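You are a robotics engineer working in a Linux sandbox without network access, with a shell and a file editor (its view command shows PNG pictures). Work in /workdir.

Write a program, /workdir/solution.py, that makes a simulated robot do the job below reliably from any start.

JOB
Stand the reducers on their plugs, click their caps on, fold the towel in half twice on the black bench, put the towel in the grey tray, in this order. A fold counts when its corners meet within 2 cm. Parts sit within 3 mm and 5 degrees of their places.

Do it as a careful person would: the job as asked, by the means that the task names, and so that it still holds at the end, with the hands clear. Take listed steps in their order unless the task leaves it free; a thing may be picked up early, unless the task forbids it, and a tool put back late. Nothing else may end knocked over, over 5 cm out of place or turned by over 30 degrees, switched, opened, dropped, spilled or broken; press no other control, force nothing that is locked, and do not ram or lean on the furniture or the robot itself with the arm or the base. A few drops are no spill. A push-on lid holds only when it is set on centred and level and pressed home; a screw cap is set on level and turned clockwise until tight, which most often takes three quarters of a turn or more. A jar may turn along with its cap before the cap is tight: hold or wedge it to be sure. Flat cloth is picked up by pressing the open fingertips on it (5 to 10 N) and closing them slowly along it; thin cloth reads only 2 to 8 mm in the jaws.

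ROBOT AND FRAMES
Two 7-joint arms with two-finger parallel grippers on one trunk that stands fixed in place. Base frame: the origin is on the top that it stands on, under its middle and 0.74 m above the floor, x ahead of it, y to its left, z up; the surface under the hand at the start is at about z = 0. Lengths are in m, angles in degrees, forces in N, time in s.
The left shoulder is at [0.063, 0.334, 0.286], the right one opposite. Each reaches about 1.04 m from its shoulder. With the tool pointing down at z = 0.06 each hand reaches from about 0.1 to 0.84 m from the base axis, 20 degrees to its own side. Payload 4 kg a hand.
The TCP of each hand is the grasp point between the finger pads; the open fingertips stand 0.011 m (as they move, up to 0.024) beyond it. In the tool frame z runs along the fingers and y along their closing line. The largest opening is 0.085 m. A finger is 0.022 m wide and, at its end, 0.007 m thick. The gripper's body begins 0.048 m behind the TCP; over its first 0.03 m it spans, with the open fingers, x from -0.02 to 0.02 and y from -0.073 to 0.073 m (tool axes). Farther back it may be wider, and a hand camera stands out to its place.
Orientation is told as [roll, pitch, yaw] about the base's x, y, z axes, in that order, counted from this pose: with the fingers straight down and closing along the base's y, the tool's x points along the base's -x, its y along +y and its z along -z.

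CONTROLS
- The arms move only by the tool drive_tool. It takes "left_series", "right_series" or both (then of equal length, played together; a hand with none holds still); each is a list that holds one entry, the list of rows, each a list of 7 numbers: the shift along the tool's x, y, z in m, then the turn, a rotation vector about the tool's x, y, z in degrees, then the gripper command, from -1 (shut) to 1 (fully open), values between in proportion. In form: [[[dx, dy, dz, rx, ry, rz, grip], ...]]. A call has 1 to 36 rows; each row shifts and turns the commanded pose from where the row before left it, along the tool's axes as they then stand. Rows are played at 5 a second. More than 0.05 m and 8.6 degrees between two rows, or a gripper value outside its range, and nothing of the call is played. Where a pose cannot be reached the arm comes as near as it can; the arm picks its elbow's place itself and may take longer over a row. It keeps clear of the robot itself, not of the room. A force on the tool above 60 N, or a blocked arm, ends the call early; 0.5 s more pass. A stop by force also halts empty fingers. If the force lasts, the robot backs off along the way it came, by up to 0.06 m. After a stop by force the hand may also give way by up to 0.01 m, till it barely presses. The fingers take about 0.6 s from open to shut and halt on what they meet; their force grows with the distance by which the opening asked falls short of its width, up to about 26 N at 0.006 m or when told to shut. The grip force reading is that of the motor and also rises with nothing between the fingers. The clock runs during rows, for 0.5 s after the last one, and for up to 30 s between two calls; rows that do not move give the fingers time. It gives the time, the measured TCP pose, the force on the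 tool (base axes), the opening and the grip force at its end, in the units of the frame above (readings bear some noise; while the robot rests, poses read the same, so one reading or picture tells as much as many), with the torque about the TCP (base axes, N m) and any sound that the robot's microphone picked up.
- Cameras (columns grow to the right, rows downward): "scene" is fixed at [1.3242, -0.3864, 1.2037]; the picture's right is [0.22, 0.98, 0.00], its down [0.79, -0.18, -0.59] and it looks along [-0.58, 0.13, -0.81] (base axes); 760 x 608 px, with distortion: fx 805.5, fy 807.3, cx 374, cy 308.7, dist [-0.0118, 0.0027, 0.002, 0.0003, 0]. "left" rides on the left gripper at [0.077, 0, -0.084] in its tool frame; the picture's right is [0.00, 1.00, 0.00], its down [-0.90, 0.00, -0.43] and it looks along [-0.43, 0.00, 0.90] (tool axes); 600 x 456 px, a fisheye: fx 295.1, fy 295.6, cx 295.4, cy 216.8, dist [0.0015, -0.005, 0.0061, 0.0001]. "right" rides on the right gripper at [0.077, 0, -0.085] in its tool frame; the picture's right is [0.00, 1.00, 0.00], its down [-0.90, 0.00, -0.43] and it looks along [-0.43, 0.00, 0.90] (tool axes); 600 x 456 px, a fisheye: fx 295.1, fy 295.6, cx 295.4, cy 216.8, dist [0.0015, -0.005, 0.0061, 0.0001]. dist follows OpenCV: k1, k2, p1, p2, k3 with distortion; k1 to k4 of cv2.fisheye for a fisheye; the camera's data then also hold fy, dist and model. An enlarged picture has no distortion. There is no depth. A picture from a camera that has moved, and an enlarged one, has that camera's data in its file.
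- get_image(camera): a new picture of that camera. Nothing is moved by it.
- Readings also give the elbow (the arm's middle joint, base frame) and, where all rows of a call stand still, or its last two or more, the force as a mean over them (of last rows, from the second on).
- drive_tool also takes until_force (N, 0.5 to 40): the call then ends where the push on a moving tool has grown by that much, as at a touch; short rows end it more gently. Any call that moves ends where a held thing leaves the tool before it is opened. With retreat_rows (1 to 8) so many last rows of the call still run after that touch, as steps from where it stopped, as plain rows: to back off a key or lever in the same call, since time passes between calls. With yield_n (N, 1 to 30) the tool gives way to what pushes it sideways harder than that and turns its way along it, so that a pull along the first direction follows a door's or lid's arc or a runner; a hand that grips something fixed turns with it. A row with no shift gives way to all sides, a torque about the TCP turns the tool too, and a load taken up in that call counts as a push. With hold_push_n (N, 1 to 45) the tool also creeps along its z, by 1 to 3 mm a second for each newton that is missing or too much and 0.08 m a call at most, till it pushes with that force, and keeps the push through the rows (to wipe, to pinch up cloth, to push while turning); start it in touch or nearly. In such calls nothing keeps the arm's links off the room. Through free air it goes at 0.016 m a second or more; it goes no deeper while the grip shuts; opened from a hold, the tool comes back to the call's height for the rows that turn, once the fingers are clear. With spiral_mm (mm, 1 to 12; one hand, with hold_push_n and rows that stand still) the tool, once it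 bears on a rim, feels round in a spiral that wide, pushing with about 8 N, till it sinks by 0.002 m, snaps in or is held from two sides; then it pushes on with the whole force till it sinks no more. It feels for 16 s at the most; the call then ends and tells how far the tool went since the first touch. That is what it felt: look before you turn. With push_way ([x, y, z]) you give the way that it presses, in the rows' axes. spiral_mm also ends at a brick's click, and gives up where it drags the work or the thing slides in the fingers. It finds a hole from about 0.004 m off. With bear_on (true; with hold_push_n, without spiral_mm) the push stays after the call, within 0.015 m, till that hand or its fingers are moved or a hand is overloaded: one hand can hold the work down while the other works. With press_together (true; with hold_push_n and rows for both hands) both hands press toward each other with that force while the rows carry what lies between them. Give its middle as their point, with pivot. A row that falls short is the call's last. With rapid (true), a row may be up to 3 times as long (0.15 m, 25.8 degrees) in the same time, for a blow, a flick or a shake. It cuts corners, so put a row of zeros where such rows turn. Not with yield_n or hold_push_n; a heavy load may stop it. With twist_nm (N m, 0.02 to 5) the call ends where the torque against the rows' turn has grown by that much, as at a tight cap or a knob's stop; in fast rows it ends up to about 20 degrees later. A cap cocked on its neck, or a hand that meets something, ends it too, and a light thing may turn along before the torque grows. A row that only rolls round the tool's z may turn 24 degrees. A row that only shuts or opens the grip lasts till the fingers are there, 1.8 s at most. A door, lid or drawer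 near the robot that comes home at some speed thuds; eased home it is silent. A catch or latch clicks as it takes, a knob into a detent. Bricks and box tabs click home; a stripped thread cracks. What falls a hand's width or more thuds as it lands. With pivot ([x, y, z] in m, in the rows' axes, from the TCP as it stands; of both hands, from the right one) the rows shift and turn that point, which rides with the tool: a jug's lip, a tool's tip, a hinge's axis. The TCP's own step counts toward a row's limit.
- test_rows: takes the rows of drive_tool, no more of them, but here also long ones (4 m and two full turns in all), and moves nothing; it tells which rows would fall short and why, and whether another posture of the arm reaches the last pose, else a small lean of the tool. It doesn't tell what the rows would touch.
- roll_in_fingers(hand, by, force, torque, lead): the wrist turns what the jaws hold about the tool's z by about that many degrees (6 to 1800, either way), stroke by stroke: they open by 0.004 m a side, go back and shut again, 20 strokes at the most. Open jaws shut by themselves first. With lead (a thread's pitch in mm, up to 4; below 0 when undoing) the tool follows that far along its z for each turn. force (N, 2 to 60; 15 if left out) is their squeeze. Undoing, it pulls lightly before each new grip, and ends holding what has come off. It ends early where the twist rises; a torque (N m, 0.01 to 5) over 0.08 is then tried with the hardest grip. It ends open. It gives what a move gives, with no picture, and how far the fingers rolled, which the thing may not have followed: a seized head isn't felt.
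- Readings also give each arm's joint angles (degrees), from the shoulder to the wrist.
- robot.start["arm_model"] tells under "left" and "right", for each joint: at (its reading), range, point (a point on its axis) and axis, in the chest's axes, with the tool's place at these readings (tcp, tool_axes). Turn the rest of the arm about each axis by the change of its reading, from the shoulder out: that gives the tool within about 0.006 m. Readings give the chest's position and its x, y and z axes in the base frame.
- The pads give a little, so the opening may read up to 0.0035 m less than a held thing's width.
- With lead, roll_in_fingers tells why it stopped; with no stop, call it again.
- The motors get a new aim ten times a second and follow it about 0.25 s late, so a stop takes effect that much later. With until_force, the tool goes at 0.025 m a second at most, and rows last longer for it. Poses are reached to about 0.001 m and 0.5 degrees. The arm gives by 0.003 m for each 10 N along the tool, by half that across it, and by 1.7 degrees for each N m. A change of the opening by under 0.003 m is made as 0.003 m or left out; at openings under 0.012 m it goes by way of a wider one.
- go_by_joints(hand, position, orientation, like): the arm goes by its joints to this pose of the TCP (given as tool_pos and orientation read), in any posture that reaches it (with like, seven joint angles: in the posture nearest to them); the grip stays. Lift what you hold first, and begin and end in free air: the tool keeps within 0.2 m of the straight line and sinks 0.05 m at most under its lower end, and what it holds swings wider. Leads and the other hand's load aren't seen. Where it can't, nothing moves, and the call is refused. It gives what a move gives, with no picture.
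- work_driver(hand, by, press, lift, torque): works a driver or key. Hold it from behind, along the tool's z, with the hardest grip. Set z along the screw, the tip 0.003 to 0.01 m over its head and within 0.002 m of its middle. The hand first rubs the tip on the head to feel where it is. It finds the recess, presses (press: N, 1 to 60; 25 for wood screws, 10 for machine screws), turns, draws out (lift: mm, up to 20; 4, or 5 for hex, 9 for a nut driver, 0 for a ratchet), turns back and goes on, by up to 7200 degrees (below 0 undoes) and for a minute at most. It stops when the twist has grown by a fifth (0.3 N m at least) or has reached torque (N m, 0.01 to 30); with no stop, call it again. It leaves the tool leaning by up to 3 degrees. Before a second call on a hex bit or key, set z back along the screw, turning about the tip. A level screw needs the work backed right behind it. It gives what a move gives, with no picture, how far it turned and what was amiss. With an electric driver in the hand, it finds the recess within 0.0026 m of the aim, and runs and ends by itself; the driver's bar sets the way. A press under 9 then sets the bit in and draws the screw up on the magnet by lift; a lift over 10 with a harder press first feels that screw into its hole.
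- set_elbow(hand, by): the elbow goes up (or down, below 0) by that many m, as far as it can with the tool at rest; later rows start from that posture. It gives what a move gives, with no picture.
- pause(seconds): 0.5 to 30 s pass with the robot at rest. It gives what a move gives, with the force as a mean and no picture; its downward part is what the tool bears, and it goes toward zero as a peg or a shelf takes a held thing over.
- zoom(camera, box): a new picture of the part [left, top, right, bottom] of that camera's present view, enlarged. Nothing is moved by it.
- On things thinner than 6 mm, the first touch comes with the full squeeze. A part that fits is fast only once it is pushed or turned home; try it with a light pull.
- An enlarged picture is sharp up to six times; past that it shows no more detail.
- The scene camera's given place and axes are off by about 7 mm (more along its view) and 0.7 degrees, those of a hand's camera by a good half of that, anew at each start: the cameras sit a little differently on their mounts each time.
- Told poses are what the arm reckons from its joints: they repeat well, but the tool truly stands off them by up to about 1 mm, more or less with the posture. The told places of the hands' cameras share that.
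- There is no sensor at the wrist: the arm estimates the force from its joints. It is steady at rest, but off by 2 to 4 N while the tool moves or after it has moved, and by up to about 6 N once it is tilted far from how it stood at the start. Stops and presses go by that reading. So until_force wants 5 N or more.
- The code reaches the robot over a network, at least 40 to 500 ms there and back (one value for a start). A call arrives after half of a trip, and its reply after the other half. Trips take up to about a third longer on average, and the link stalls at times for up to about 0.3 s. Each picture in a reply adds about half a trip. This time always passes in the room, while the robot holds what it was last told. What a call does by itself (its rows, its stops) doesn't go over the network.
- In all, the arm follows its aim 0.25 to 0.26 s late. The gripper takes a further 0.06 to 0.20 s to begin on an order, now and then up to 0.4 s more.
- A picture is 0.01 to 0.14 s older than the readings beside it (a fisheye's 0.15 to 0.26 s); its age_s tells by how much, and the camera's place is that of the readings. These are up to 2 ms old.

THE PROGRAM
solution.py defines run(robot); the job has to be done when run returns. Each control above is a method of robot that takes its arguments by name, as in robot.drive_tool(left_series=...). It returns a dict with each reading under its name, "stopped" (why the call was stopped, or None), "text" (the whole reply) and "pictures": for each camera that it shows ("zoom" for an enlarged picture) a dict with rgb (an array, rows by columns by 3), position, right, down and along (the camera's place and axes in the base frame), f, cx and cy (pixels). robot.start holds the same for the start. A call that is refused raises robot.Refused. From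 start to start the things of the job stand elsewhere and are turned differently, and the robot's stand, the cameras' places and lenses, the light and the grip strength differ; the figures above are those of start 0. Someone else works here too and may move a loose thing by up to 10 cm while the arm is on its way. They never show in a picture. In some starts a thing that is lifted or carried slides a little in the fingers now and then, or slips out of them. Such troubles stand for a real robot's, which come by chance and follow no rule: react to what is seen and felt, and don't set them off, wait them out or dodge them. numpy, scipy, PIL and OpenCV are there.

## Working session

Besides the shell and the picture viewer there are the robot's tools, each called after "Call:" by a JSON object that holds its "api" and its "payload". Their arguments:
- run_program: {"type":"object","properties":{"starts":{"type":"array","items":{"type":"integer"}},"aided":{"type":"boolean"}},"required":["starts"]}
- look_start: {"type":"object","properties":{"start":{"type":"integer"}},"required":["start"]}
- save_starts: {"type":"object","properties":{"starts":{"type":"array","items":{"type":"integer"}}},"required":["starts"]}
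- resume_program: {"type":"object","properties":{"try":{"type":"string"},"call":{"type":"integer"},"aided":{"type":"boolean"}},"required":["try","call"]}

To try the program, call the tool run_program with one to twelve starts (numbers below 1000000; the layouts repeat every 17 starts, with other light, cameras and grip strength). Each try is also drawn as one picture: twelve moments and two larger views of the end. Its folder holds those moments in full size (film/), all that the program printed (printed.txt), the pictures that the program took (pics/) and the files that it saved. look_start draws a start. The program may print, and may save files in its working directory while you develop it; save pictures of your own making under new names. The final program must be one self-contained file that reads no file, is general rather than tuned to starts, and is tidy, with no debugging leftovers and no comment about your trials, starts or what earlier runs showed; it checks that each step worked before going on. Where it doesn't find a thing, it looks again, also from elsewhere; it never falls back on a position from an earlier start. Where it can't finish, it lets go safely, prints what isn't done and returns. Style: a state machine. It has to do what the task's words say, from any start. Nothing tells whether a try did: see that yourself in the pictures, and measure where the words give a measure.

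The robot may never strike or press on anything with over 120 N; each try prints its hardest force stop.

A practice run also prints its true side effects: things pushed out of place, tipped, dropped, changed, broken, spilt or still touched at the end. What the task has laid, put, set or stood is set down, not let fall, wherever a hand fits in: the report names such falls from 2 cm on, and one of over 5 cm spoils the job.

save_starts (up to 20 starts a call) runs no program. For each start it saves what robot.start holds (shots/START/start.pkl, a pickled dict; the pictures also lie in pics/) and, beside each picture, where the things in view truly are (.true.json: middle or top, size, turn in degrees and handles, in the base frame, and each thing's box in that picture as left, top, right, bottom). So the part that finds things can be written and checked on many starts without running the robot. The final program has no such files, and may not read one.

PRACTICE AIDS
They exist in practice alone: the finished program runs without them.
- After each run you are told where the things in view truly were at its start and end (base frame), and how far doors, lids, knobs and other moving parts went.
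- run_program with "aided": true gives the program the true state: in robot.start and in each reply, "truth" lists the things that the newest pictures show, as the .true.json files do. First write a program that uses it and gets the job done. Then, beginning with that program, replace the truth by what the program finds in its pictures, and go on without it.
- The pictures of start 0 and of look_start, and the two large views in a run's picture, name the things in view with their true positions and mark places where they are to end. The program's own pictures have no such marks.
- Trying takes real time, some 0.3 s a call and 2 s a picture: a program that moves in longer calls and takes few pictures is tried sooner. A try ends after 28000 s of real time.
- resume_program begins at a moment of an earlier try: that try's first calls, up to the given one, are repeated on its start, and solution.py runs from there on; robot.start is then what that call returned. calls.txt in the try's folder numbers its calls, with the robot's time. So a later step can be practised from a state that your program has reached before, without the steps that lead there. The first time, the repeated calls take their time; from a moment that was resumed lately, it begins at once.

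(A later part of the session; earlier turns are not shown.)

```bash
cd /workdir/dev; wc -l src/*.py; cat build.sh; cat src/00_head.py src/05_dbg.py src/10_view.py
```

```text
   117 src/00_head.py
    35 src/05_dbg.py
   218 src/10_view.py
   266 src/20_things.py
    54 src/22_bench.py
    93 src/25_cloth.py
   352 src/30_body.py
   300 src/40_fit.py
   319 src/50_towel.py
   327 src/60_fold.py
   220 src/80_job.py
  2301 total
#!/bin/bash
cd /workdir; cat dev/src/[0-8]*.py "$@" > solution.py; python3 -c "import ast;ast.parse(open('solution.py').read())"
"""Fits reducers and dust caps on their plate, then folds the towel twice and lays it in the tray.

Lengths are in metres, angles in degrees and places in the robot's base frame. A pose of a hand is
[x, y, z, yaw, lean, side]: the TCP, its turn about the vertical, and its tilt about the closing
line (lean) and across it (side).
"""
import itertools
from dataclasses import dataclass, field

import cv2
import numpy as np
from scipy import ndimage
from scipy.optimize import least_squares, minimize
from scipy.spatial.transform import Rotation

HANDS = ("left", "right")
UP = np.array([0.0, 0.0, 1.0])
TOOL_DOWN = np.diag([-1.0, 1.0, -1.0])
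OPEN = 0.085
CAMERA_PLACE = np.array([0.077, 0.0, -0.085])


class Trouble(Exception):
    """A step has not worked; the state machine decides how to go on."""


# ---------------------------------------------------------------- geometry

def fellow(hand):
    return HANDS[1 - HANDS.index(hand)]


def norm(v):
    return np.linalg.norm(v, axis=-1)


def unit(v):
    v = np.asarray(v, float)
    return v / np.maximum(norm(v), 1e-9)[..., None]


def heading(degrees):
    angle = np.radians(degrees)
    return np.stack([np.cos(angle), np.sin(angle)], -1)


def bearing(v):
    v = np.asarray(v, float)
    return np.degrees(np.arctan2(v[..., 1], v[..., 0]))


def across(v):
    """The plane vector turned by a quarter turn to the left."""
    v = np.asarray(v, float)
    return np.stack([-v[..., 1], v[..., 0]], -1)


def wrap(degrees):
    return (degrees + 180.0) % 360.0 - 180.0


def at_height(xy, z):
    xy = np.asarray(xy, float)[..., :2]
    return np.concatenate([xy, np.broadcast_to(z, xy.shape[:-1])[..., None]], -1)


def grid(*axes):
    return np.stack(np.meshgrid(*axes, indexing="ij"), -1)


def ring(count):
    return heading(np.arange(count) * 360.0 / count)


def tool_axes(pose):
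    """The tool's axes, as columns, of one pose or an array of them."""
    pose = np.asarray(pose, float)
    flat = pose.reshape(-1, 6)
    turn = Rotation.from_rotvec(flat[:, 3:4] * UP, degrees=True).as_matrix()
    tilt = Rotation.from_rotvec(flat[:, [5, 4, 3]] * [1, 1, 0], degrees=True).as_matrix()
    return (turn @ TOOL_DOWN @ tilt).reshape(pose.shape[:-1] + (3, 3))


def tool_angles(axes):
    """Yaw, lean and side of a tool with these axes."""
    whole = Rotation.from_matrix(TOOL_DOWN @ axes)
    quat = whole.as_quat()
    twist = 2 * np.arctan2(quat[2], quat[3])
    side, lean, _ = (Rotation.from_rotvec(-twist * UP) * whole).as_rotvec(degrees=True)
    return np.array([wrap(-np.degrees(twist)), lean, side])


def shifted(pose, by):
    pose = np.array(pose, float)
    pose[..., :len(by)] += by
    return pose


def advanced(pose, by):
    """The pose moved along its own fingers."""
    pose = np.array(pose, float)
    pose[..., :3] += by * tool_axes(pose)[..., 2]
    return pose


def raised(pose, z):
    pose = np.array(pose, float)
    pose[..., 2] = z
    return pose


def tip_reach(width):
    """How far the fingertips stand beyond the TCP at this opening."""
    return np.interp(width, [0, 0.018, 0.035, 0.046, 0.055, 0.07, 0.085],
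                     [0.0239, 0.0242, 0.0232, 0.0217, 0.02, 0.0162, 0.0106])


def dbg(*args):
    def fmt(a):
        if isinstance(a, (list, tuple)): return '[' + ' '.join(fmt(b) for b in a) + ']'
        if isinstance(a, np.ndarray): return fmt(a.tolist()) if a.ndim else fmt(a.item())
        if isinstance(a, (float, np.floating)): return ('%.3f' if abs(a) < 1 else '%.1f') % a
        return str(a)
    with open('dbg.txt', 'a') as f: f.write(' '.join(fmt(a) for a in args) + '\n')




import time as _time
_T0 = _time.time()
def dbg_clock(): return _time.time() - _T0
def dbg_cloth(body, what, camera='scene'):
    r = body.robot.get_image(camera=camera)
    t = [x for x in r.get('truth', []) if x['name'] == 'towel']
    if not t: return
    t = t[0]; c = _C[0] = np.array(t['own_corners'])
    dbg('    [%s]' % what, c, 'sides', norm(c - np.roll(c, -1, 0)), 'diag', norm(c[:2] - c[2:]), 'open', t.get('lies_open'), 'top', t.get('top_z'), 'MAX %.0f %.0f' % (1e3 * norm(c[:, None] - c).max(), 1e3 * norm(c[:, None, :2] - c[:, :2]).max()))
_N = [0]
def dbg_outline(outline):
    _N[0] += 1
    view = outline.view; plan = Plan.around(outline.middle, 0.28, 0.001)
    im = np.ascontiguousarray(np.uint8(np.dstack(plan.lay(view, 0.003, *np.moveaxis(view.rgb, -1, 0)))))
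    px = lambda p: np.int32(np.round(plan.cell(p)[..., ::-1]))
    for p, h in zip(px(outline.points[::2]), outline.hidden[::2]): im[np.clip(p[1], 0, 559), np.clip(p[0], 0, 559)] = (255, 0, 0) if h else (255, 255, 0)
    tips = outline.tips()
    for t in tips: cv2.line(im, tuple(px(t.place)), tuple(px(t.place + 0.027 * t.inward)), (255, 0, 255))
    im = np.ascontiguousarray(im[::-1, ::-1])
    for t in tips: cv2.putText(im, '%.1f' % t.flaw, tuple(559 - px(t.place - 0.018 * t.inward) + [-12, 5]), 0, 0.55, (255, 255, 255), 1)
    for k, c in enumerate(_C[0] if _C[0] is not None else []): cv2.circle(im, tuple(559 - px(c)), 3, (255, 0, 0), -1)
    cv2.imwrite('outline_%02d.png' % _N[0], im[..., ::-1])
    dbg('  outline', _N[0], 'area %.3f' % (outline.area / 0.115), 'hidden', int(outline.hidden.sum()), [(t.place, t.flaw) for t in tips[:6]])
_C = [None]
# ---------------------------------------------------------------- pictures

class View:
    """A picture, its camera and the colour measures that the finders work on."""

    def __init__(self, picture, camera, tool=None):
        self.camera = camera
        self.tool = tool
        self.rgb = picture["rgb"]
        self.told_place = np.array(picture["position"], float)
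        u, _, vt = np.linalg.svd(np.array([picture[k] for k in ("right", "down", "along")], float))
        self.told_axes = u @ vt
        self.focal = np.array([picture["f"], picture.get("fy", picture["f"])])
        self.centre = np.array([picture["cx"], picture["cy"]])
        self.fisheye = picture.get("model") == "fisheye"
        self.dist = np.array(picture.get("dist", np.zeros(5)), float)
        self.mount(np.zeros(6))
        self.clear = self._clear_part()
        self._measure_colours()

    def mount(self, error):
        """Correct the told camera by a shift and a turn in its own axes."""
        self.place = self.told_place + error[:3] @ self.told_axes
        self.axes = cv2.Rodrigues(np.array(error[3:], float))[0].T @ self.told_axes
        return self

    def _bent(self, q):
        """Where the lens puts the camera-frame directions q, in focal lengths."""
        k = self.dist
        if self.fisheye:
            radius = np.hypot(q[..., 0], q[..., 1]) + 1e-12
            angle = np.arctan2(radius, q[..., 2])
            bend = np.polyval([k[3], k[2], k[1], k[0], 1], np.minimum(angle, 1.4) ** 2)
            return q[..., :2] * (angle * bend / radius)[..., None]
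        depth = np.maximum(q[..., 2], 1e-3)
        x, y = q[..., 0] / depth, q[..., 1] / depth
        r2 = np.minimum(x * x + y * y, 3.0)
        bend = np.polyval([k[4], k[1], k[0], 1], r2)
        return np.stack([x * bend + 2 * k[2] * x * y + k[3] * (r2 + 2 * x * x),
                         y * bend + k[2] * (r2 + 2 * y * y) + 2 * k[3] * x * y], -1)

    def project(self, points):
        return self._bent((np.asarray(points, float) - self.place) @ self.axes.T) * self.focal + self.centre

    def rays(self, pixels):
        wanted = (np.asarray(pixels, float) - self.centre) / self.focal
        guess = wanted
        for _ in range(4):
            if self.fisheye:
                angle = norm(guess)
                q = at_height(unit(guess) * np.sin(angle)[..., None], np.cos(angle))
            else:
                q = at_height(guess, 1.0)
            guess = guess + wanted - self._bent(q)
        return unit(q) @ self.axes

    def on_level(self, pixels, z):
        """Where the rays of these pixels meet the level z."""
        rays = self.rays(pixels)
        return (self.place + rays * ((z - self.place[2]) / np.minimum(rays[..., 2], -0.02))[..., None])[..., :2]

    def read(self, image, pixels, outside=0.0):
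        """The image's values at these pixels."""
        pixels = np.asarray(pixels, float)
        flat = pixels.reshape(-1, 2).T[::-1]
        return ndimage.map_coordinates(image, flat, output=np.float32, order=1, cval=outside).reshape(pixels.shape[:-1])

    def shows(self, points):
        return self.read(self.clear, self.project(points)) > 0.99

    def pixel_size(self, point):
        return norm(point - self.place) / self.focal[0]

    def _clear_part(self):
        """Ones where the picture shows the room, zeros at its border and on the camera's own hand."""
        clear = np.zeros(self.rgb.shape[:2], np.uint8)
        clear[3:-3, 3:-3] = 1
        if self.fisheye:
            rows, columns = np.indices(clear.shape)
            clear[np.hypot(columns - self.centre[0], rows - self.centre[1]) > 1.03 * self.focal[0]] = 0
        if self.tool is not None:
            place, axes, width = self.tool
            gap, tip = width / 2, tip_reach(width)
            pad = [(gap - 0.002, tip + 0.003), (gap + 0.010, tip + 0.003), (gap + 0.016, tip - 0.04), (gap - 0.002, tip - 0.04)]
            link = [(gap - 0.001, tip - 0.042), (gap + 0.03, tip - 0.036), (gap / 2 + 0.055, -0.08), (gap / 2, -0.075)]
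            palm = [(0.0, -0.06), (0.03, -0.06), (0.06, -0.12), (0.0, -0.12)]
            for sign, (outline, half) in itertools.product((-1, 1), ((pad, 0.014), (link, 0.02), (palm, 0.022))):
                corners = np.array([(x, sign * y, z) for y, z in outline for x in (-half, half)])
                hull = cv2.convexHull(self.project(place + corners @ axes.T).round().astype(np.int32))
                cv2.fillConvexPoly(clear, hull, 0)
        return clear

    def _measure_colours(self):
        """Brightness and four colour measures, free of the picture's colour cast."""
        rgb = cv2.GaussianBlur(self.rgb.astype(np.float32), (0, 0), 0.6) + 6
        some = rgb[::4, ::4][self.clear[::4, ::4] > 0]
        some = some[(some.min(1) > 35) & (some.max(1) < 250)]
        shares = some / some.mean(1, keepdims=True)
        grey = np.ones(3)
        for spread in (0.2, 0.1, 0.05):
            near = shares[norm(shares - grey) < spread]
            grey = np.median(near, 0) if len(near) > 50 else grey
        r, g, b = np.moveaxis(rgb / grey.astype(np.float32), -1, 0)
        self.bright = (r + g + b) / 3
        level = self.bright + 15
        self.colours = {"red": (r - g - np.maximum(g - b, 0)) / level,
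                        "yellow": (np.minimum(r, g) - b - np.abs(r - g) / 2) / level,
                        "green": (g - np.maximum(r, b - 0.3 * np.maximum(b - r, 0))) / level,
                        "blue": (b - np.maximum(r, 2 * g - b)) / level,
                        "pale": (r - b) / level,
                        "bright": np.log(level)}


class Plan:
    """A grid on the bench, on which pictures are laid out as seen from above."""

    def __init__(self, low, high, step):
        self.low, self.step = np.array(low, float), step
        self.places = grid(np.arange(low[0], high[0], step), np.arange(low[1], high[1], step))

    @classmethod
    def around(cls, middle, half, step):
        return cls(np.array(middle[:2]) - half, np.array(middle[:2]) + half, step)

    def lay(self, view, z, *images):
        pixels = view.project(at_height(self.places, z)).astype(np.float32)
        return [cv2.remap(np.asarray(image, np.float32), pixels, None, cv2.INTER_LINEAR) for image in images]

    def place(self, cells):
        return self.low + np.asarray(cells, float) * self.step

    def cell(self, places):
        return (np.asarray(places, float)[..., :2] - self.low) / self.step

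    def read(self, image, places, outside=0.0):
        cells = self.cell(places)
        values = ndimage.map_coordinates(image, cells.reshape(-1, 2).T, output=np.float32, order=1, cval=outside)
        return values.reshape(cells.shape[:-1])

    def peaks(self, score, least, apart):
        size = 2 * int(apart / self.step) + 1
        tops = (score >= cv2.dilate(score, np.ones((size, size), np.uint8))) & (score > least)
        return sorted(((float(score[tuple(c)]), self.place(c)) for c in np.argwhere(tops)), key=lambda peak: -peak[0])

    def ring_match(self, image, valid, radius, sign, soft):
        """For every cell, the share of a circle round it along which the image has an edge.

        The sign is 1 for a rise outward, -1 for a fall and 0 for either; soft is the
        slope per cell that counts as half an edge.
        """
        slopes = [cv2.Sobel(image, cv2.CV_32F, dx, dy, scale=0.125) for dx, dy in ((0, 1), (1, 0))]
        size = np.hypot(*slopes)
        gx, gy = (slope * (valid > 0.99) / (size + soft) for slope in slopes)
        reach = int(radius / self.step) + 3
        offsets = grid(*[np.arange(-reach, reach + 1.0)] * 2)
        weight = np.exp(-0.5 * ((norm(offsets) - radius / self.step) / 0.7) ** 2)
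        nx, ny = np.moveaxis(unit(offsets), -1, 0)
        if sign:
            terms = ((gx, sign * nx), (gy, sign * ny))
        else:
            scale = 1 / np.maximum(np.hypot(gx, gy), 1e-6)
            terms = (((gx * gx - gy * gy) * scale, nx * nx - ny * ny), (2 * gx * gy * scale, 2 * nx * ny))
        return sum(cv2.filter2D(part.astype(np.float32), -1, kernel * weight / weight.sum()) for part, kernel in terms)


@dataclass
class Edges:
    """Points of a model's outline, and the edges that a picture shows beside them."""
    view: View
    points: np.ndarray
    normals: np.ndarray
    pixels: np.ndarray
    sought: int

    def misses(self, points):
        """Pixels by which the model's points miss their edges when they stand at these places."""
        return np.sum((self.view.project(points) - self.pixels) * self.normals, -1)


def find_edges(view, measure, sign, points, places, normals, reach):
    """Seek an edge of a colour measure within reach pixels of each model point, along its normal."""
    steps = np.arange(-reach - 1.5, reach + 1.6, 0.5)
    start = view.project(places)
    line = start[:, None] + normals[:, None] * steps[:, None]
    visible = view.read(view.clear, line).min(1) > 0.99
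    slope = ndimage.gaussian_filter1d(view.read(view.colours[measure], line), 1.3, axis=1, order=1)
    slope = slope * sign if sign else np.abs(slope)
    best = 2 + (slope * np.exp(-0.5 * (steps / (1.2 * reach)) ** 2))[:, 2:-2].argmax(1)
    before, top, after = (slope[np.arange(len(best)), best + k] for k in (-1, 0, 1))
    offset = steps[best] + np.clip(0.25 * (before - after) / np.minimum(before - 2 * top + after, -1e-9), -0.5, 0.5)
    good = visible & (top > 0.012) & (np.abs(offset) < reach)
    return Edges(view, points[good], normals[good], (start + normals * offset[:, None])[good], int(visible.sum()))


def round_outline(view, circles, foot, axes):
    """Points and normals of the outline of a round body, given by (radius, height) circles."""
    points = np.concatenate([at_height(radius * ring(96), height) for radius, height in circles])
    normals = ring(40)
    return points[np.argmax(view.project(foot + points @ axes.T) @ normals.T, 0)], normals


def fit_edges(edges, placed, guess, spread):
    """The parameters that lay the outlines on their edges, and the share of the outlines that then fits.

    placed(parameters, points) tells where model points stand; spread is how far each
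    parameter is expected to lie from the guess.
    """
    guess, spread = np.asarray(guess, float), np.asarray(spread, float)

    def misses(parameters):
        return np.concatenate([e.misses(placed(parameters, e.points)) for e in edges])

    steps = least_squares(lambda s: np.r_[misses(guess + s * spread), 0.5 * s], np.zeros(len(guess)),
                          loss="soft_l1", f_scale=0.4, max_nfev=20).x
    found = guess + steps * spread
    return found, np.sum(np.abs(misses(found)) < 1.2) / max(sum(e.sought for e in edges), 30)
```

```bash
cd /workdir/dev; cat src/30_body.py
```

```text
# ---------------------------------------------------------------- the robot

class Body:
    """The robot's arms, grippers and cameras."""

    def __init__(self, robot):
        self.robot = robot
        self.reading = robot.start
        self.sounds = ""
        self.opening = {hand: OPEN for hand in HANDS}
        self.mounts = {camera: np.zeros(6) for camera in ("scene",) + HANDS}
        self.shoulder, self.wrist_sense = {}, {}
        for hand in HANDS:
            model = robot.start["arm_model"][hand]
            points = np.array(model["point"])
            self.shoulder[hand] = points[1] + robot.start["chest position"]
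            self.wrist_sense[hand] = np.sign(np.dot(model["axis"][6], np.array(model["tool_axes"])[2]))
            self.upper_arm, self.forearm = norm(points[3] - points[1]), norm(points[5] - points[3])
            self.hand_length = norm(points[5] - model["tcp"])
        self.tilts = self._least_tilts()

    def _least_tilts(self):
        """For each distance from the shoulder and height, in cm, the least outward tilt at which the fingertips get there."""
        tilts = np.arange(-56.0, 57.0, 2.0)
        spots = grid(np.arange(0.0, 1.05, 0.01), np.arange(0.0, 0.6, 0.01), tilts)
        poses = np.zeros(spots.shape[:-1] + (6,))
        poses[..., [0, 2, 4]], poses[..., 3] = spots, 180.0
        poses[..., :3] += at_height(self.shoulder["left"], 0.0) - tool_axes(poses[0, 0])[..., 2] * tip_reach(0.0)
        return tilts[np.argmin(np.abs(tilts) + 3000 * np.maximum(0.016 - self.arm("left", poses)[2], 0), -1)]

    def tilt(self, hand, tips):
        """The least outward tilt at which the hand's fingertips get to these points."""
        cells = 100 * np.stack([norm(tips[..., :2] - self.shoulder[hand][:2]), tips[..., 2]])
        return ndimage.map_coordinates(self.tilts, cells.reshape(2, -1), order=1, mode="nearest").reshape(tips.shape[:-1])

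    def holding_poses(self, hand, tips, yaws):
        """Poses that put the shut fingertips at these points, as upright as the arm allows."""
        tips = np.asarray(tips, float)
        off_middle = heading(yaws - self.middle_yaw(hand, tips))
        tilt = self.tilt(hand, tips)[..., None] * off_middle * [1, -1]
        poses = np.concatenate([tips, np.broadcast_to(yaws, tips.shape[:-1])[..., None], tilt], -1)
        return advanced(poses, -tip_reach(0.0))

    def tips(self, hand):
        """Where the shut fingertips are."""
        return self.place(hand) + self.axes(hand)[:, 2] * tip_reach(0.0)

    def place(self, hand):
        return np.array(self.reading[f"{hand}_tool_pos"], float)

    def axes(self, hand):
        return Rotation.from_euler("xyz", self.reading[f"{hand}_orientation"], degrees=True).as_matrix() @ TOOL_DOWN

    def width(self, hand):
        return self.reading[f"{hand}_width"]

    def force(self, hand):
        return np.array(self.reading[f"{hand}_force"], float)

    def pose(self, hand):
        """The measured pose; its yaw counts whole turns as the last joint does."""
        pose = np.r_[self.place(hand), tool_angles(self.axes(hand))]
        wound = self.middle_yaw(hand, pose) - self.wrist_sense[hand] * self.reading[f"{hand}_joint angles"][6]
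        pose[3] = wound + wrap(pose[3] - wound)
        return pose

    def middle_yaw(self, hand, place):
        """The yaw at which the last joint is in the middle of its range."""
        return bearing(np.asarray(place)[..., :2] - self.shoulder[hand][:2]) + 180.0

    def arm(self, hand, poses):
        """Wrist and elbow for these poses, and the room in metres that is left to the arm's limits."""
        along = tool_axes(poses)[..., 2]
        wrist = poses[..., :3] - self.hand_length * along
        span = wrist - self.shoulder[hand]
        length = np.clip(norm(span), 0.15, self.upper_arm + self.forearm - 1e-4)
        ahead = (length ** 2 + self.upper_arm ** 2 - self.forearm ** 2) / (2 * length)
        aside = unit(UP - unit(span) * unit(span)[..., 2:])
        elbow = self.shoulder[hand] + unit(span) * ahead[..., None] + aside * np.sqrt(self.upper_arm ** 2 - ahead ** 2)[..., None]
        bend = np.degrees(np.arccos(np.clip(np.sum(unit(wrist - elbow) * along, -1), -1, 1)))
        wound = np.abs(poses[..., 3] - self.middle_yaw(hand, poses))
        limits = [self.upper_arm + self.forearm - 0.012 - norm(span), norm(span) - 0.255, norm(span[..., :2]) - 0.15,
                  (112 - bend) * 0.003, (bend - 12) * 0.003, (182 - wound) * 0.002]
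        return wrist, elbow, np.min(limits, 0)

    def view(self, camera, picture=None):
        """A new picture of that camera, or one that was taken with the present readings."""
        picture = picture or self.robot.get_image(camera=camera)["pictures"][camera]
        tool = (self.place(camera), self.axes(camera), self.width(camera)) if camera in HANDS else None
        return View(picture, camera, tool).mount(self.mounts[camera])

    def rows(self, tracks, openings):
        rows = []
        for before, after, opening in zip(tracks[:-1], tracks[1:], openings):
            axes = tool_axes(before)
            turn = Rotation.from_matrix(axes.T @ tool_axes(after)).as_rotvec(degrees=True)
            grip = np.clip(2 * opening / OPEN - 1, -1, 1)
            rows.append([float(v) for v in (*((after[:3] - before[:3]) @ axes), *turn, grip)])
        return rows

    def move(self, paths, speed=0.2, openings=None, rest=1, least=1, **options):
        """Drive each hand through its poses, leg by leg and together, then stand still for some rows.

        Openings are reached gradually over the first leg. Returns why the call was stopped, if it was.
        """
        paths = {hand: np.atleast_2d(np.array(path, float)) for hand, path in paths.items()}
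        tracks = {hand: [self.pose(hand)] for hand in paths}
        grips = {hand: [] for hand in paths}
        for leg in range(len(next(iter(paths.values())))):
            steps = {hand: paths[hand][leg] - tracks[hand][-1] for hand in paths}
            count = max(max(norm(step[:3]) / (0.2 * speed), norm(step[3:]) / 8.0) for step in steps.values())
            count = max(int(np.ceil(count - 1e-6)), least)
            for hand, step in steps.items():
                wanted = (openings or {}).get(hand, self.opening[hand])
                tracks[hand] += list(tracks[hand][-1] + np.outer(np.arange(1, count + 1) / count, step))
                grips[hand] += list(np.linspace(self.opening[hand], wanted, count + 1)[1:])
                self.opening[hand] = wanted
        rows = {hand: self.rows(track + track[-1:] * rest, grips[hand] + grips[hand][-1:] * rest) for hand, track in tracks.items()}
        return self.play(rows, **options)

    def reaches(self, paths):
        """Whether the arms can go through these poses from where they are."""
        series = {f"{hand}_series": [self.rows([self.pose(hand), *path], [self.opening[hand]] * len(path))] for hand, path in paths.items()}
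        try:
            return "every row is in reach" in self.robot.test_rows(**series)["text"]
        except self.robot.Refused:
            return False

    def play(self, rows, **options):
        for first in range(0, len(next(iter(rows.values()))), 36):
            self.reading = self.robot.drive_tool(**{f"{hand}_series": [part[first:first + 36]] for hand, part in rows.items()}, **options)
            self.sounds += f" {self.reading.get('heard') or ''}"
            if self.reading["stopped"]:
                break
        return self.reading["stopped"]

    def stay(self, hands, rows=1, **options):
        return self.move({hand: self.pose(hand) for hand in hands}, rest=rows - 1, **options)

    def grip(self, openings, rows=1, **options):
        """Bring the fingers to these openings over so many rows, with the hands at rest."""
        return self.move({hand: self.pose(hand) for hand in openings}, openings=openings, least=rows, **options)

    def settle(self, hand, pose):
        """Go to a pose close by, and take out what the arm falls short of it."""
        for _ in range(3):
            miss = pose - self.pose(hand)
            if norm(miss[:2]) < 0.0004 and abs(miss[2]) < 0.001 and norm(miss[3:]) < 0.5:
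                break
            self.move({hand: pose}, speed=0.08)

    def lift(self, hand, by, speed=0.12):
        return self.move({hand: shifted(self.pose(hand), [0, 0, by])}, speed=speed)

    def lower(self, hand, z, force, speed=0.02):
        """Go straight down to this height; True if the hand met something on the way."""
        return bool(self.move({hand: raised(self.pose(hand), z)}, speed=speed, until_force=force))

    def push_down(self, hand, force, rows, **options):
        """Bear down with this force, wherever the fingers point."""
        return self.stay([hand], rows, hold_push_n=force, push_way=[float(v) for v in -self.axes(hand)[2]], **options)

    def elbow_up(self, hand):
        short = self.arm(hand, self.pose(hand))[1][2] - self.reading[f"{hand}_elbow"][2]
        if short > 0.025:
            self.reading = self.robot.set_elbow(hand=hand, by=float(short))


def hand_balls(width):
    """Balls [x, y, z, radius], in the tool's frame, that cover a hand at this opening."""
    gap, tip = width / 2, tip_reach(width)
    finger = [(-0.007, gap + 0.004, tip - 0.005, 0.005), (0.007, gap + 0.004, tip - 0.005, 0.005),
              (-0.005, gap + 0.007, tip - 0.022, 0.009), (0.005, gap + 0.007, tip - 0.022, 0.009),
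              (0.0, gap + 0.016, tip - 0.046, 0.017), (0.0, gap / 2 + 0.034, -0.068, 0.021)]
    trunk = [(0.0, 0.0, z, 0.046) for z in (-0.1, -0.15, -0.2, -0.25, -0.31)]
    fittings = [(0.086, 0.0, -0.097, 0.026), (0.056, 0.0, -0.115, 0.02), (0.055, 0.0, -0.19, 0.045), (-0.045, 0.0, -0.105, 0.03)]
    return np.array(finger + [(x, -y, z, r) for x, y, z, r in finger] + trunk + fittings)


class Room:
    """What the hands have to keep clear of, and the choice of poses and ways among it."""

    def __init__(self, body):
        self.body = body
        self.plate = self.leaflet = self.tray = self.brink = None
        self.posts = np.zeros((0, 4))
        self.wariness = 0.02

    def balls(self, hand, poses, width):
        """Middles and radii of balls over the hand, then over the arm, and the room to the arm's limits."""
        local = hand_balls(width)
        middles = poses[..., None, :3] + np.einsum("...ij,kj->...ki", tool_axes(poses), local[:, :3])
        wrist, elbow, room = self.body.arm(hand, poses)
        shares = np.linspace(0.2, 1.0, 5)[:, None]
        shoulder = self.body.shoulder[hand]
        limbs = [wrist[..., None, :] + shares * (elbow - wrist)[..., None, :], shoulder + shares * (elbow - shoulder)[..., None, :]]
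        return np.concatenate([middles] + limbs, -2), np.r_[local[:, 3], np.full(10, 0.05)], room

    def gaps(self, hand, poses, width, posts=None, other=None):
        """For each pose, the least gap between the arm and things, and the room to the arm's limits.

        Posts are upright cylinders [x, y, radius, top]; other is the pose of the other hand.
        """
        poses = np.asarray(poses, float)
        middles, radii, room = self.balls(hand, poses, width)
        own = [(*self.body.shoulder[h][:2], 0.06, 0.36) for h in HANDS] + [(0.0, 0.0, 0.06, 0.16), (-0.01, 0.0, 0.035, 1.0)]
        posts = np.concatenate([self.posts if posts is None else np.reshape(posts, (-1, 4)), own])
        near = middles[..., :-10, None, :]
        beside = np.maximum(norm(near[..., :2] - posts[:, :2]) - posts[:, 2], 0.0)
        gap = (np.hypot(beside, np.maximum(near[..., 2] - posts[:, 3], 0.0)).min(-1) - radii[:-10]).min(-1)
        gap = np.minimum(gap, (middles[..., 4:, 2] - radii[4:])[..., radii[4:] > 0.015].min(-1))
        if self.leaflet is not None:
            gap = np.minimum(gap, (self.to_leaflet(middles) - radii).min(-1) - 0.008)
        if self.tray is not None:
            beside = np.abs(np.abs(in_frame(self.tray, middles)).max(-1) - TRAY_HALF)
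            gap = np.minimum(gap, (np.hypot(beside, np.maximum(middles[..., 2] - TRAY_RIM, 0.0)) - radii).min(-1))
        other = self.body.pose(fellow(hand)) if other is None else np.asarray(other)
        others, other_radii, _ = self.balls(fellow(hand), other, self.body.opening[fellow(hand)])
        apart = norm(middles[..., :, None, :] - others[..., None, :, :]) - radii[:, None] - other_radii - 0.01
        apart[..., -10:, :] -= self.wariness
        apart[..., :-10, -10:] -= self.wariness
        from_mast = norm(middles[..., -10:, :2] - own[-1][:2]).min(-1) - 0.1
        return np.minimum(np.minimum(gap, from_mast), apart.min((-1, -2))), room

    def to_leaflet(self, points):
        local = in_frame(self.leaflet, points)
        depth, height = local[..., 1] + LEAFLET_HALF[1], points[..., 2]
        slope = unit(LEAFLET_SLOPE)
        front = height * -slope[0] - depth * slope[1]
        over = -depth * slope[0] + height * slope[1] - norm(LEAFLET_SLOPE)
        section = np.where((front > 0) & (over > 0), np.hypot(front, over),
                           np.max([front, height - LEAFLET_SLOPE[1], depth - 2 * LEAFLET_HALF[1]], 0))
        return np.hypot(np.maximum(section, 0.0), np.maximum(np.abs(local[..., 0]) - LEAFLET_HALF[0], 0.0))

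    def clearance(self, places, overhang=0.0):
        """How far these places of the bench are from the things that stay on it, and from its edges."""
        def outside(pose, half):
            beyond = np.abs(in_frame(pose, places)) - half
            return norm(np.maximum(beyond, 0.0)) + np.minimum(beyond.max(-1), 0.0)

        feet = [*(self.body.shoulder[hand][:2] for hand in HANDS), np.zeros(2)]
        gaps = [norm(places - foot) - 0.055 for foot in feet]
        gaps += [outside(pose, half) for pose, half in ((self.plate, PLATE_HALF), (self.leaflet, LEAFLET_HALF), (self.tray, TRAY_HALF)) if pose is not None]
        if self.brink is not None:
            depth = in_frame(self.brink, places)[..., 1]
            gaps += [depth + overhang, BENCH_DEPTH - depth]
        return np.min(gaps, 0)

    def in_sight(self, view, place):
        """Whether the camera sees this place of the bench, and not the leaflet in front of it."""
        return self.leaflet is None or self.to_leaflet(np.linspace(at_height(place, 0.02), view.place, 80)).min() > 0.004

    def strain(self, hand, poses, width, posts=None, other=None, rise=0.06):
        """How awkward it is to work at each pose and to rise from it; 100 and more where it can't be done."""
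        poses = np.asarray(poses, float)
        gap, room = np.minimum(self.gaps(hand, poses, width, posts, other),
                               self.gaps(hand, shifted(poses, [0, 0, rise]), width, posts, other))
        wound = np.abs(poses[..., 3] - self.body.middle_yaw(hand, poses))
        return (600 * np.maximum(0.014 - gap, 0) + 30 * np.maximum(0.04 - gap, 0) + 60 * np.maximum(0.025 - room, 0)
                + (wound / 110) ** 2 + (wound / 145) ** 8 + 100 * (gap < 0.001) + (room < 0) * (100 - 1000 * room))

    def way(self, hand, goal, height, width):
        """Poses that lead from where the hand is to the goal: up, across and down."""
        start = self.body.pose(hand)
        aside = across(unit(goal[:2] - start[:2]))
        best = None
        for extra, bow in sorted(itertools.product((0.0, 0.05, 0.12, 0.24), (0.0, -0.08, 0.08, -0.18, 0.18)), key=lambda c: c[0] + abs(c[1])):
            first, last = (raised(pose, max(pose[2], height + extra)) for pose in (start, goal))
            path = [first, shifted((first + last) / 2, bow * aside), last, goal]
            legs = np.concatenate([np.linspace(a, b, 8) for a, b in zip(path[:2], path[1:3])])
            gap, room = self.gaps(hand, legs, width)
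            slack = min(gap.min() - min(0.02, gap[0], gap[-1]), room.min() - min(0.0, room[0]))
            if best is None or slack > best[0]:
                best = slack, path
            if slack > -0.001:
                break
        return [pose for before, pose in zip([start] + best[1], best[1]) if norm(pose - before) > 0.002] or [goal]

    def travel(self, hand, goal, height, opening=None, speed=0.24):
        """Take the hand to the goal, crossing at this height at least."""
        body = self.body
        opening = body.opening[hand] if opening is None else opening
        for _ in range(3):
            path = self.way(hand, goal, height, max(opening, body.width(hand)))
            stopped = body.move({hand: path}, speed=speed, openings={hand: opening}, rest=2)
            miss = body.pose(hand) - goal
            if norm(miss[:3]) < 0.006 and norm(miss[3:]) < 3.0:
                return
            if stopped and "left the tool" in stopped:
                raise Trouble("the load has left the fingers")
            dbg('  short', hand, miss, stopped, body.reading['text'][:300])
            body.elbow_up(hand)
            for stuck in (fellow(hand), hand):
                if stuck == hand or body.width(stuck) > 0.02:
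                    self.ease(stuck)
        raise Trouble(f"the {hand} hand doesn't get to its place")

    def ease(self, hand):
        """Take a hand out of a tight spot, by short steps toward more room."""
        body = self.body
        for _ in range(5):
            steps = shifted(np.tile(body.pose(hand), (18, 1)), 0.04 * grid([-1, 0, 1], [-1, 0, 1], [0, 0.6]).reshape(-1, 3))
            slack = np.minimum(*self.gaps(hand, steps, body.width(hand)))
            stay = 8
            better = [k for k in np.argsort(-slack)[:8] if slack[k] > slack[stay] + 0.002]
            step = next((k for k in better if body.reaches({hand: steps[k:k + 1]})), None) if slack[stay] < 0.04 else None
            dbg('  ease', hand, slack[stay], step)
            if step is None:
                return
            body.move({hand: steps[step]}, speed=0.1)

    def look_pose(self, hand, target, height, turn=0.0):
        """An easy pose, about this much turned from the wrist's middle, whose camera looks at the target."""
        yaws = self.body.middle_yaw(hand, target) + turn + np.arange(-45.0, 46.0, 15.0)
        options = grid(yaws, np.arange(-30.0, 41.0, 10.0), [0.0, 0.04, 0.08]).reshape(-1, 3)
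        poses = np.c_[np.tile(at_height(target, height), (len(options), 1)), options[:, :2], np.zeros(len(options))]
        poses[:, :2] -= heading(options[:, 0] + 180) * (0.1 * height - 0.03) + unit(target[:2] - self.body.shoulder[hand][:2]) * options[:, 2:]
        strain = self.strain(hand, poses, OPEN, rise=0.0) + np.abs(options[:, 1]) / 10 + 20 * options[:, 2] + np.abs(options[:, 0] - yaws[3]) / 20
        return poses[strain.argmin()]

    def look(self, hand, target, height, turn=0.0):
        self.travel(hand, self.look_pose(hand, target, height, turn), height, OPEN)
        return self.body.view(hand)

    def look_over(self, hand, places):
        """A picture from the lowest easy pose at which the open fingers hide none of these places."""
        middle = (places.min(0) + places.max(0)) / 2
        options = grid(np.arange(-105.0, 106.0, 15.0), [0.0, -10.0, 10.0, 20.0, 30.0], np.arange(0.18, 0.52, 0.03), np.arange(-0.3, 0.2, 0.02))
        turn, lean, height, ahead = options.reshape(-1, 4).T
        yaw = self.body.middle_yaw(hand, middle) + turn
        poses = np.c_[middle - ahead[:, None] * heading(yaw), height, yaw, lean, 0 * lean]
        local = (at_height(places, 0.0) - poses[:, None, :3]) @ tool_axes(poses) - CAMERA_PLACE
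        back = bearing(local[..., [2, 0]] * [1, -1])
        side = np.degrees(np.arcsin(np.abs(unit(local)[..., 1])))
        unseen = np.maximum(np.max([-14 - back, back - 32, side - 48], (0, 2)), 0.0)
        costs = 30 * height + np.abs(lean) / 8 + 1.5 * unseen + np.abs(back.mean(1) - 9) / 10
        best = np.inf, None
        for some in np.array_split(np.argsort(costs)[:2400], 24):
            if costs[some[0]] < best[0]:
                total = costs[some] + self.strain(hand, poses[some], OPEN, rise=0.0)
                best = min(best, (total.min(), some[total.argmin()]))
        self.travel(hand, poses[best[1]], 0.18, OPEN)
        return self.body.view(hand)

    def park_pose(self, hand):
        """A pose out of the way, to the hand's own side."""
        place = self.body.shoulder[hand][:2] + (0.31 * heading(5.0) if hand == "left" else 0.42 * heading(-30.0))
        return np.r_[place, 0.34, self.body.middle_yaw(hand, place), 0.0, 0.0]

    def park(self, hand):
        if norm(self.body.place(hand) - self.park_pose(hand)[:3]) > 0.01:
            self.travel(hand, self.park_pose(hand), 0.2, OPEN)
```

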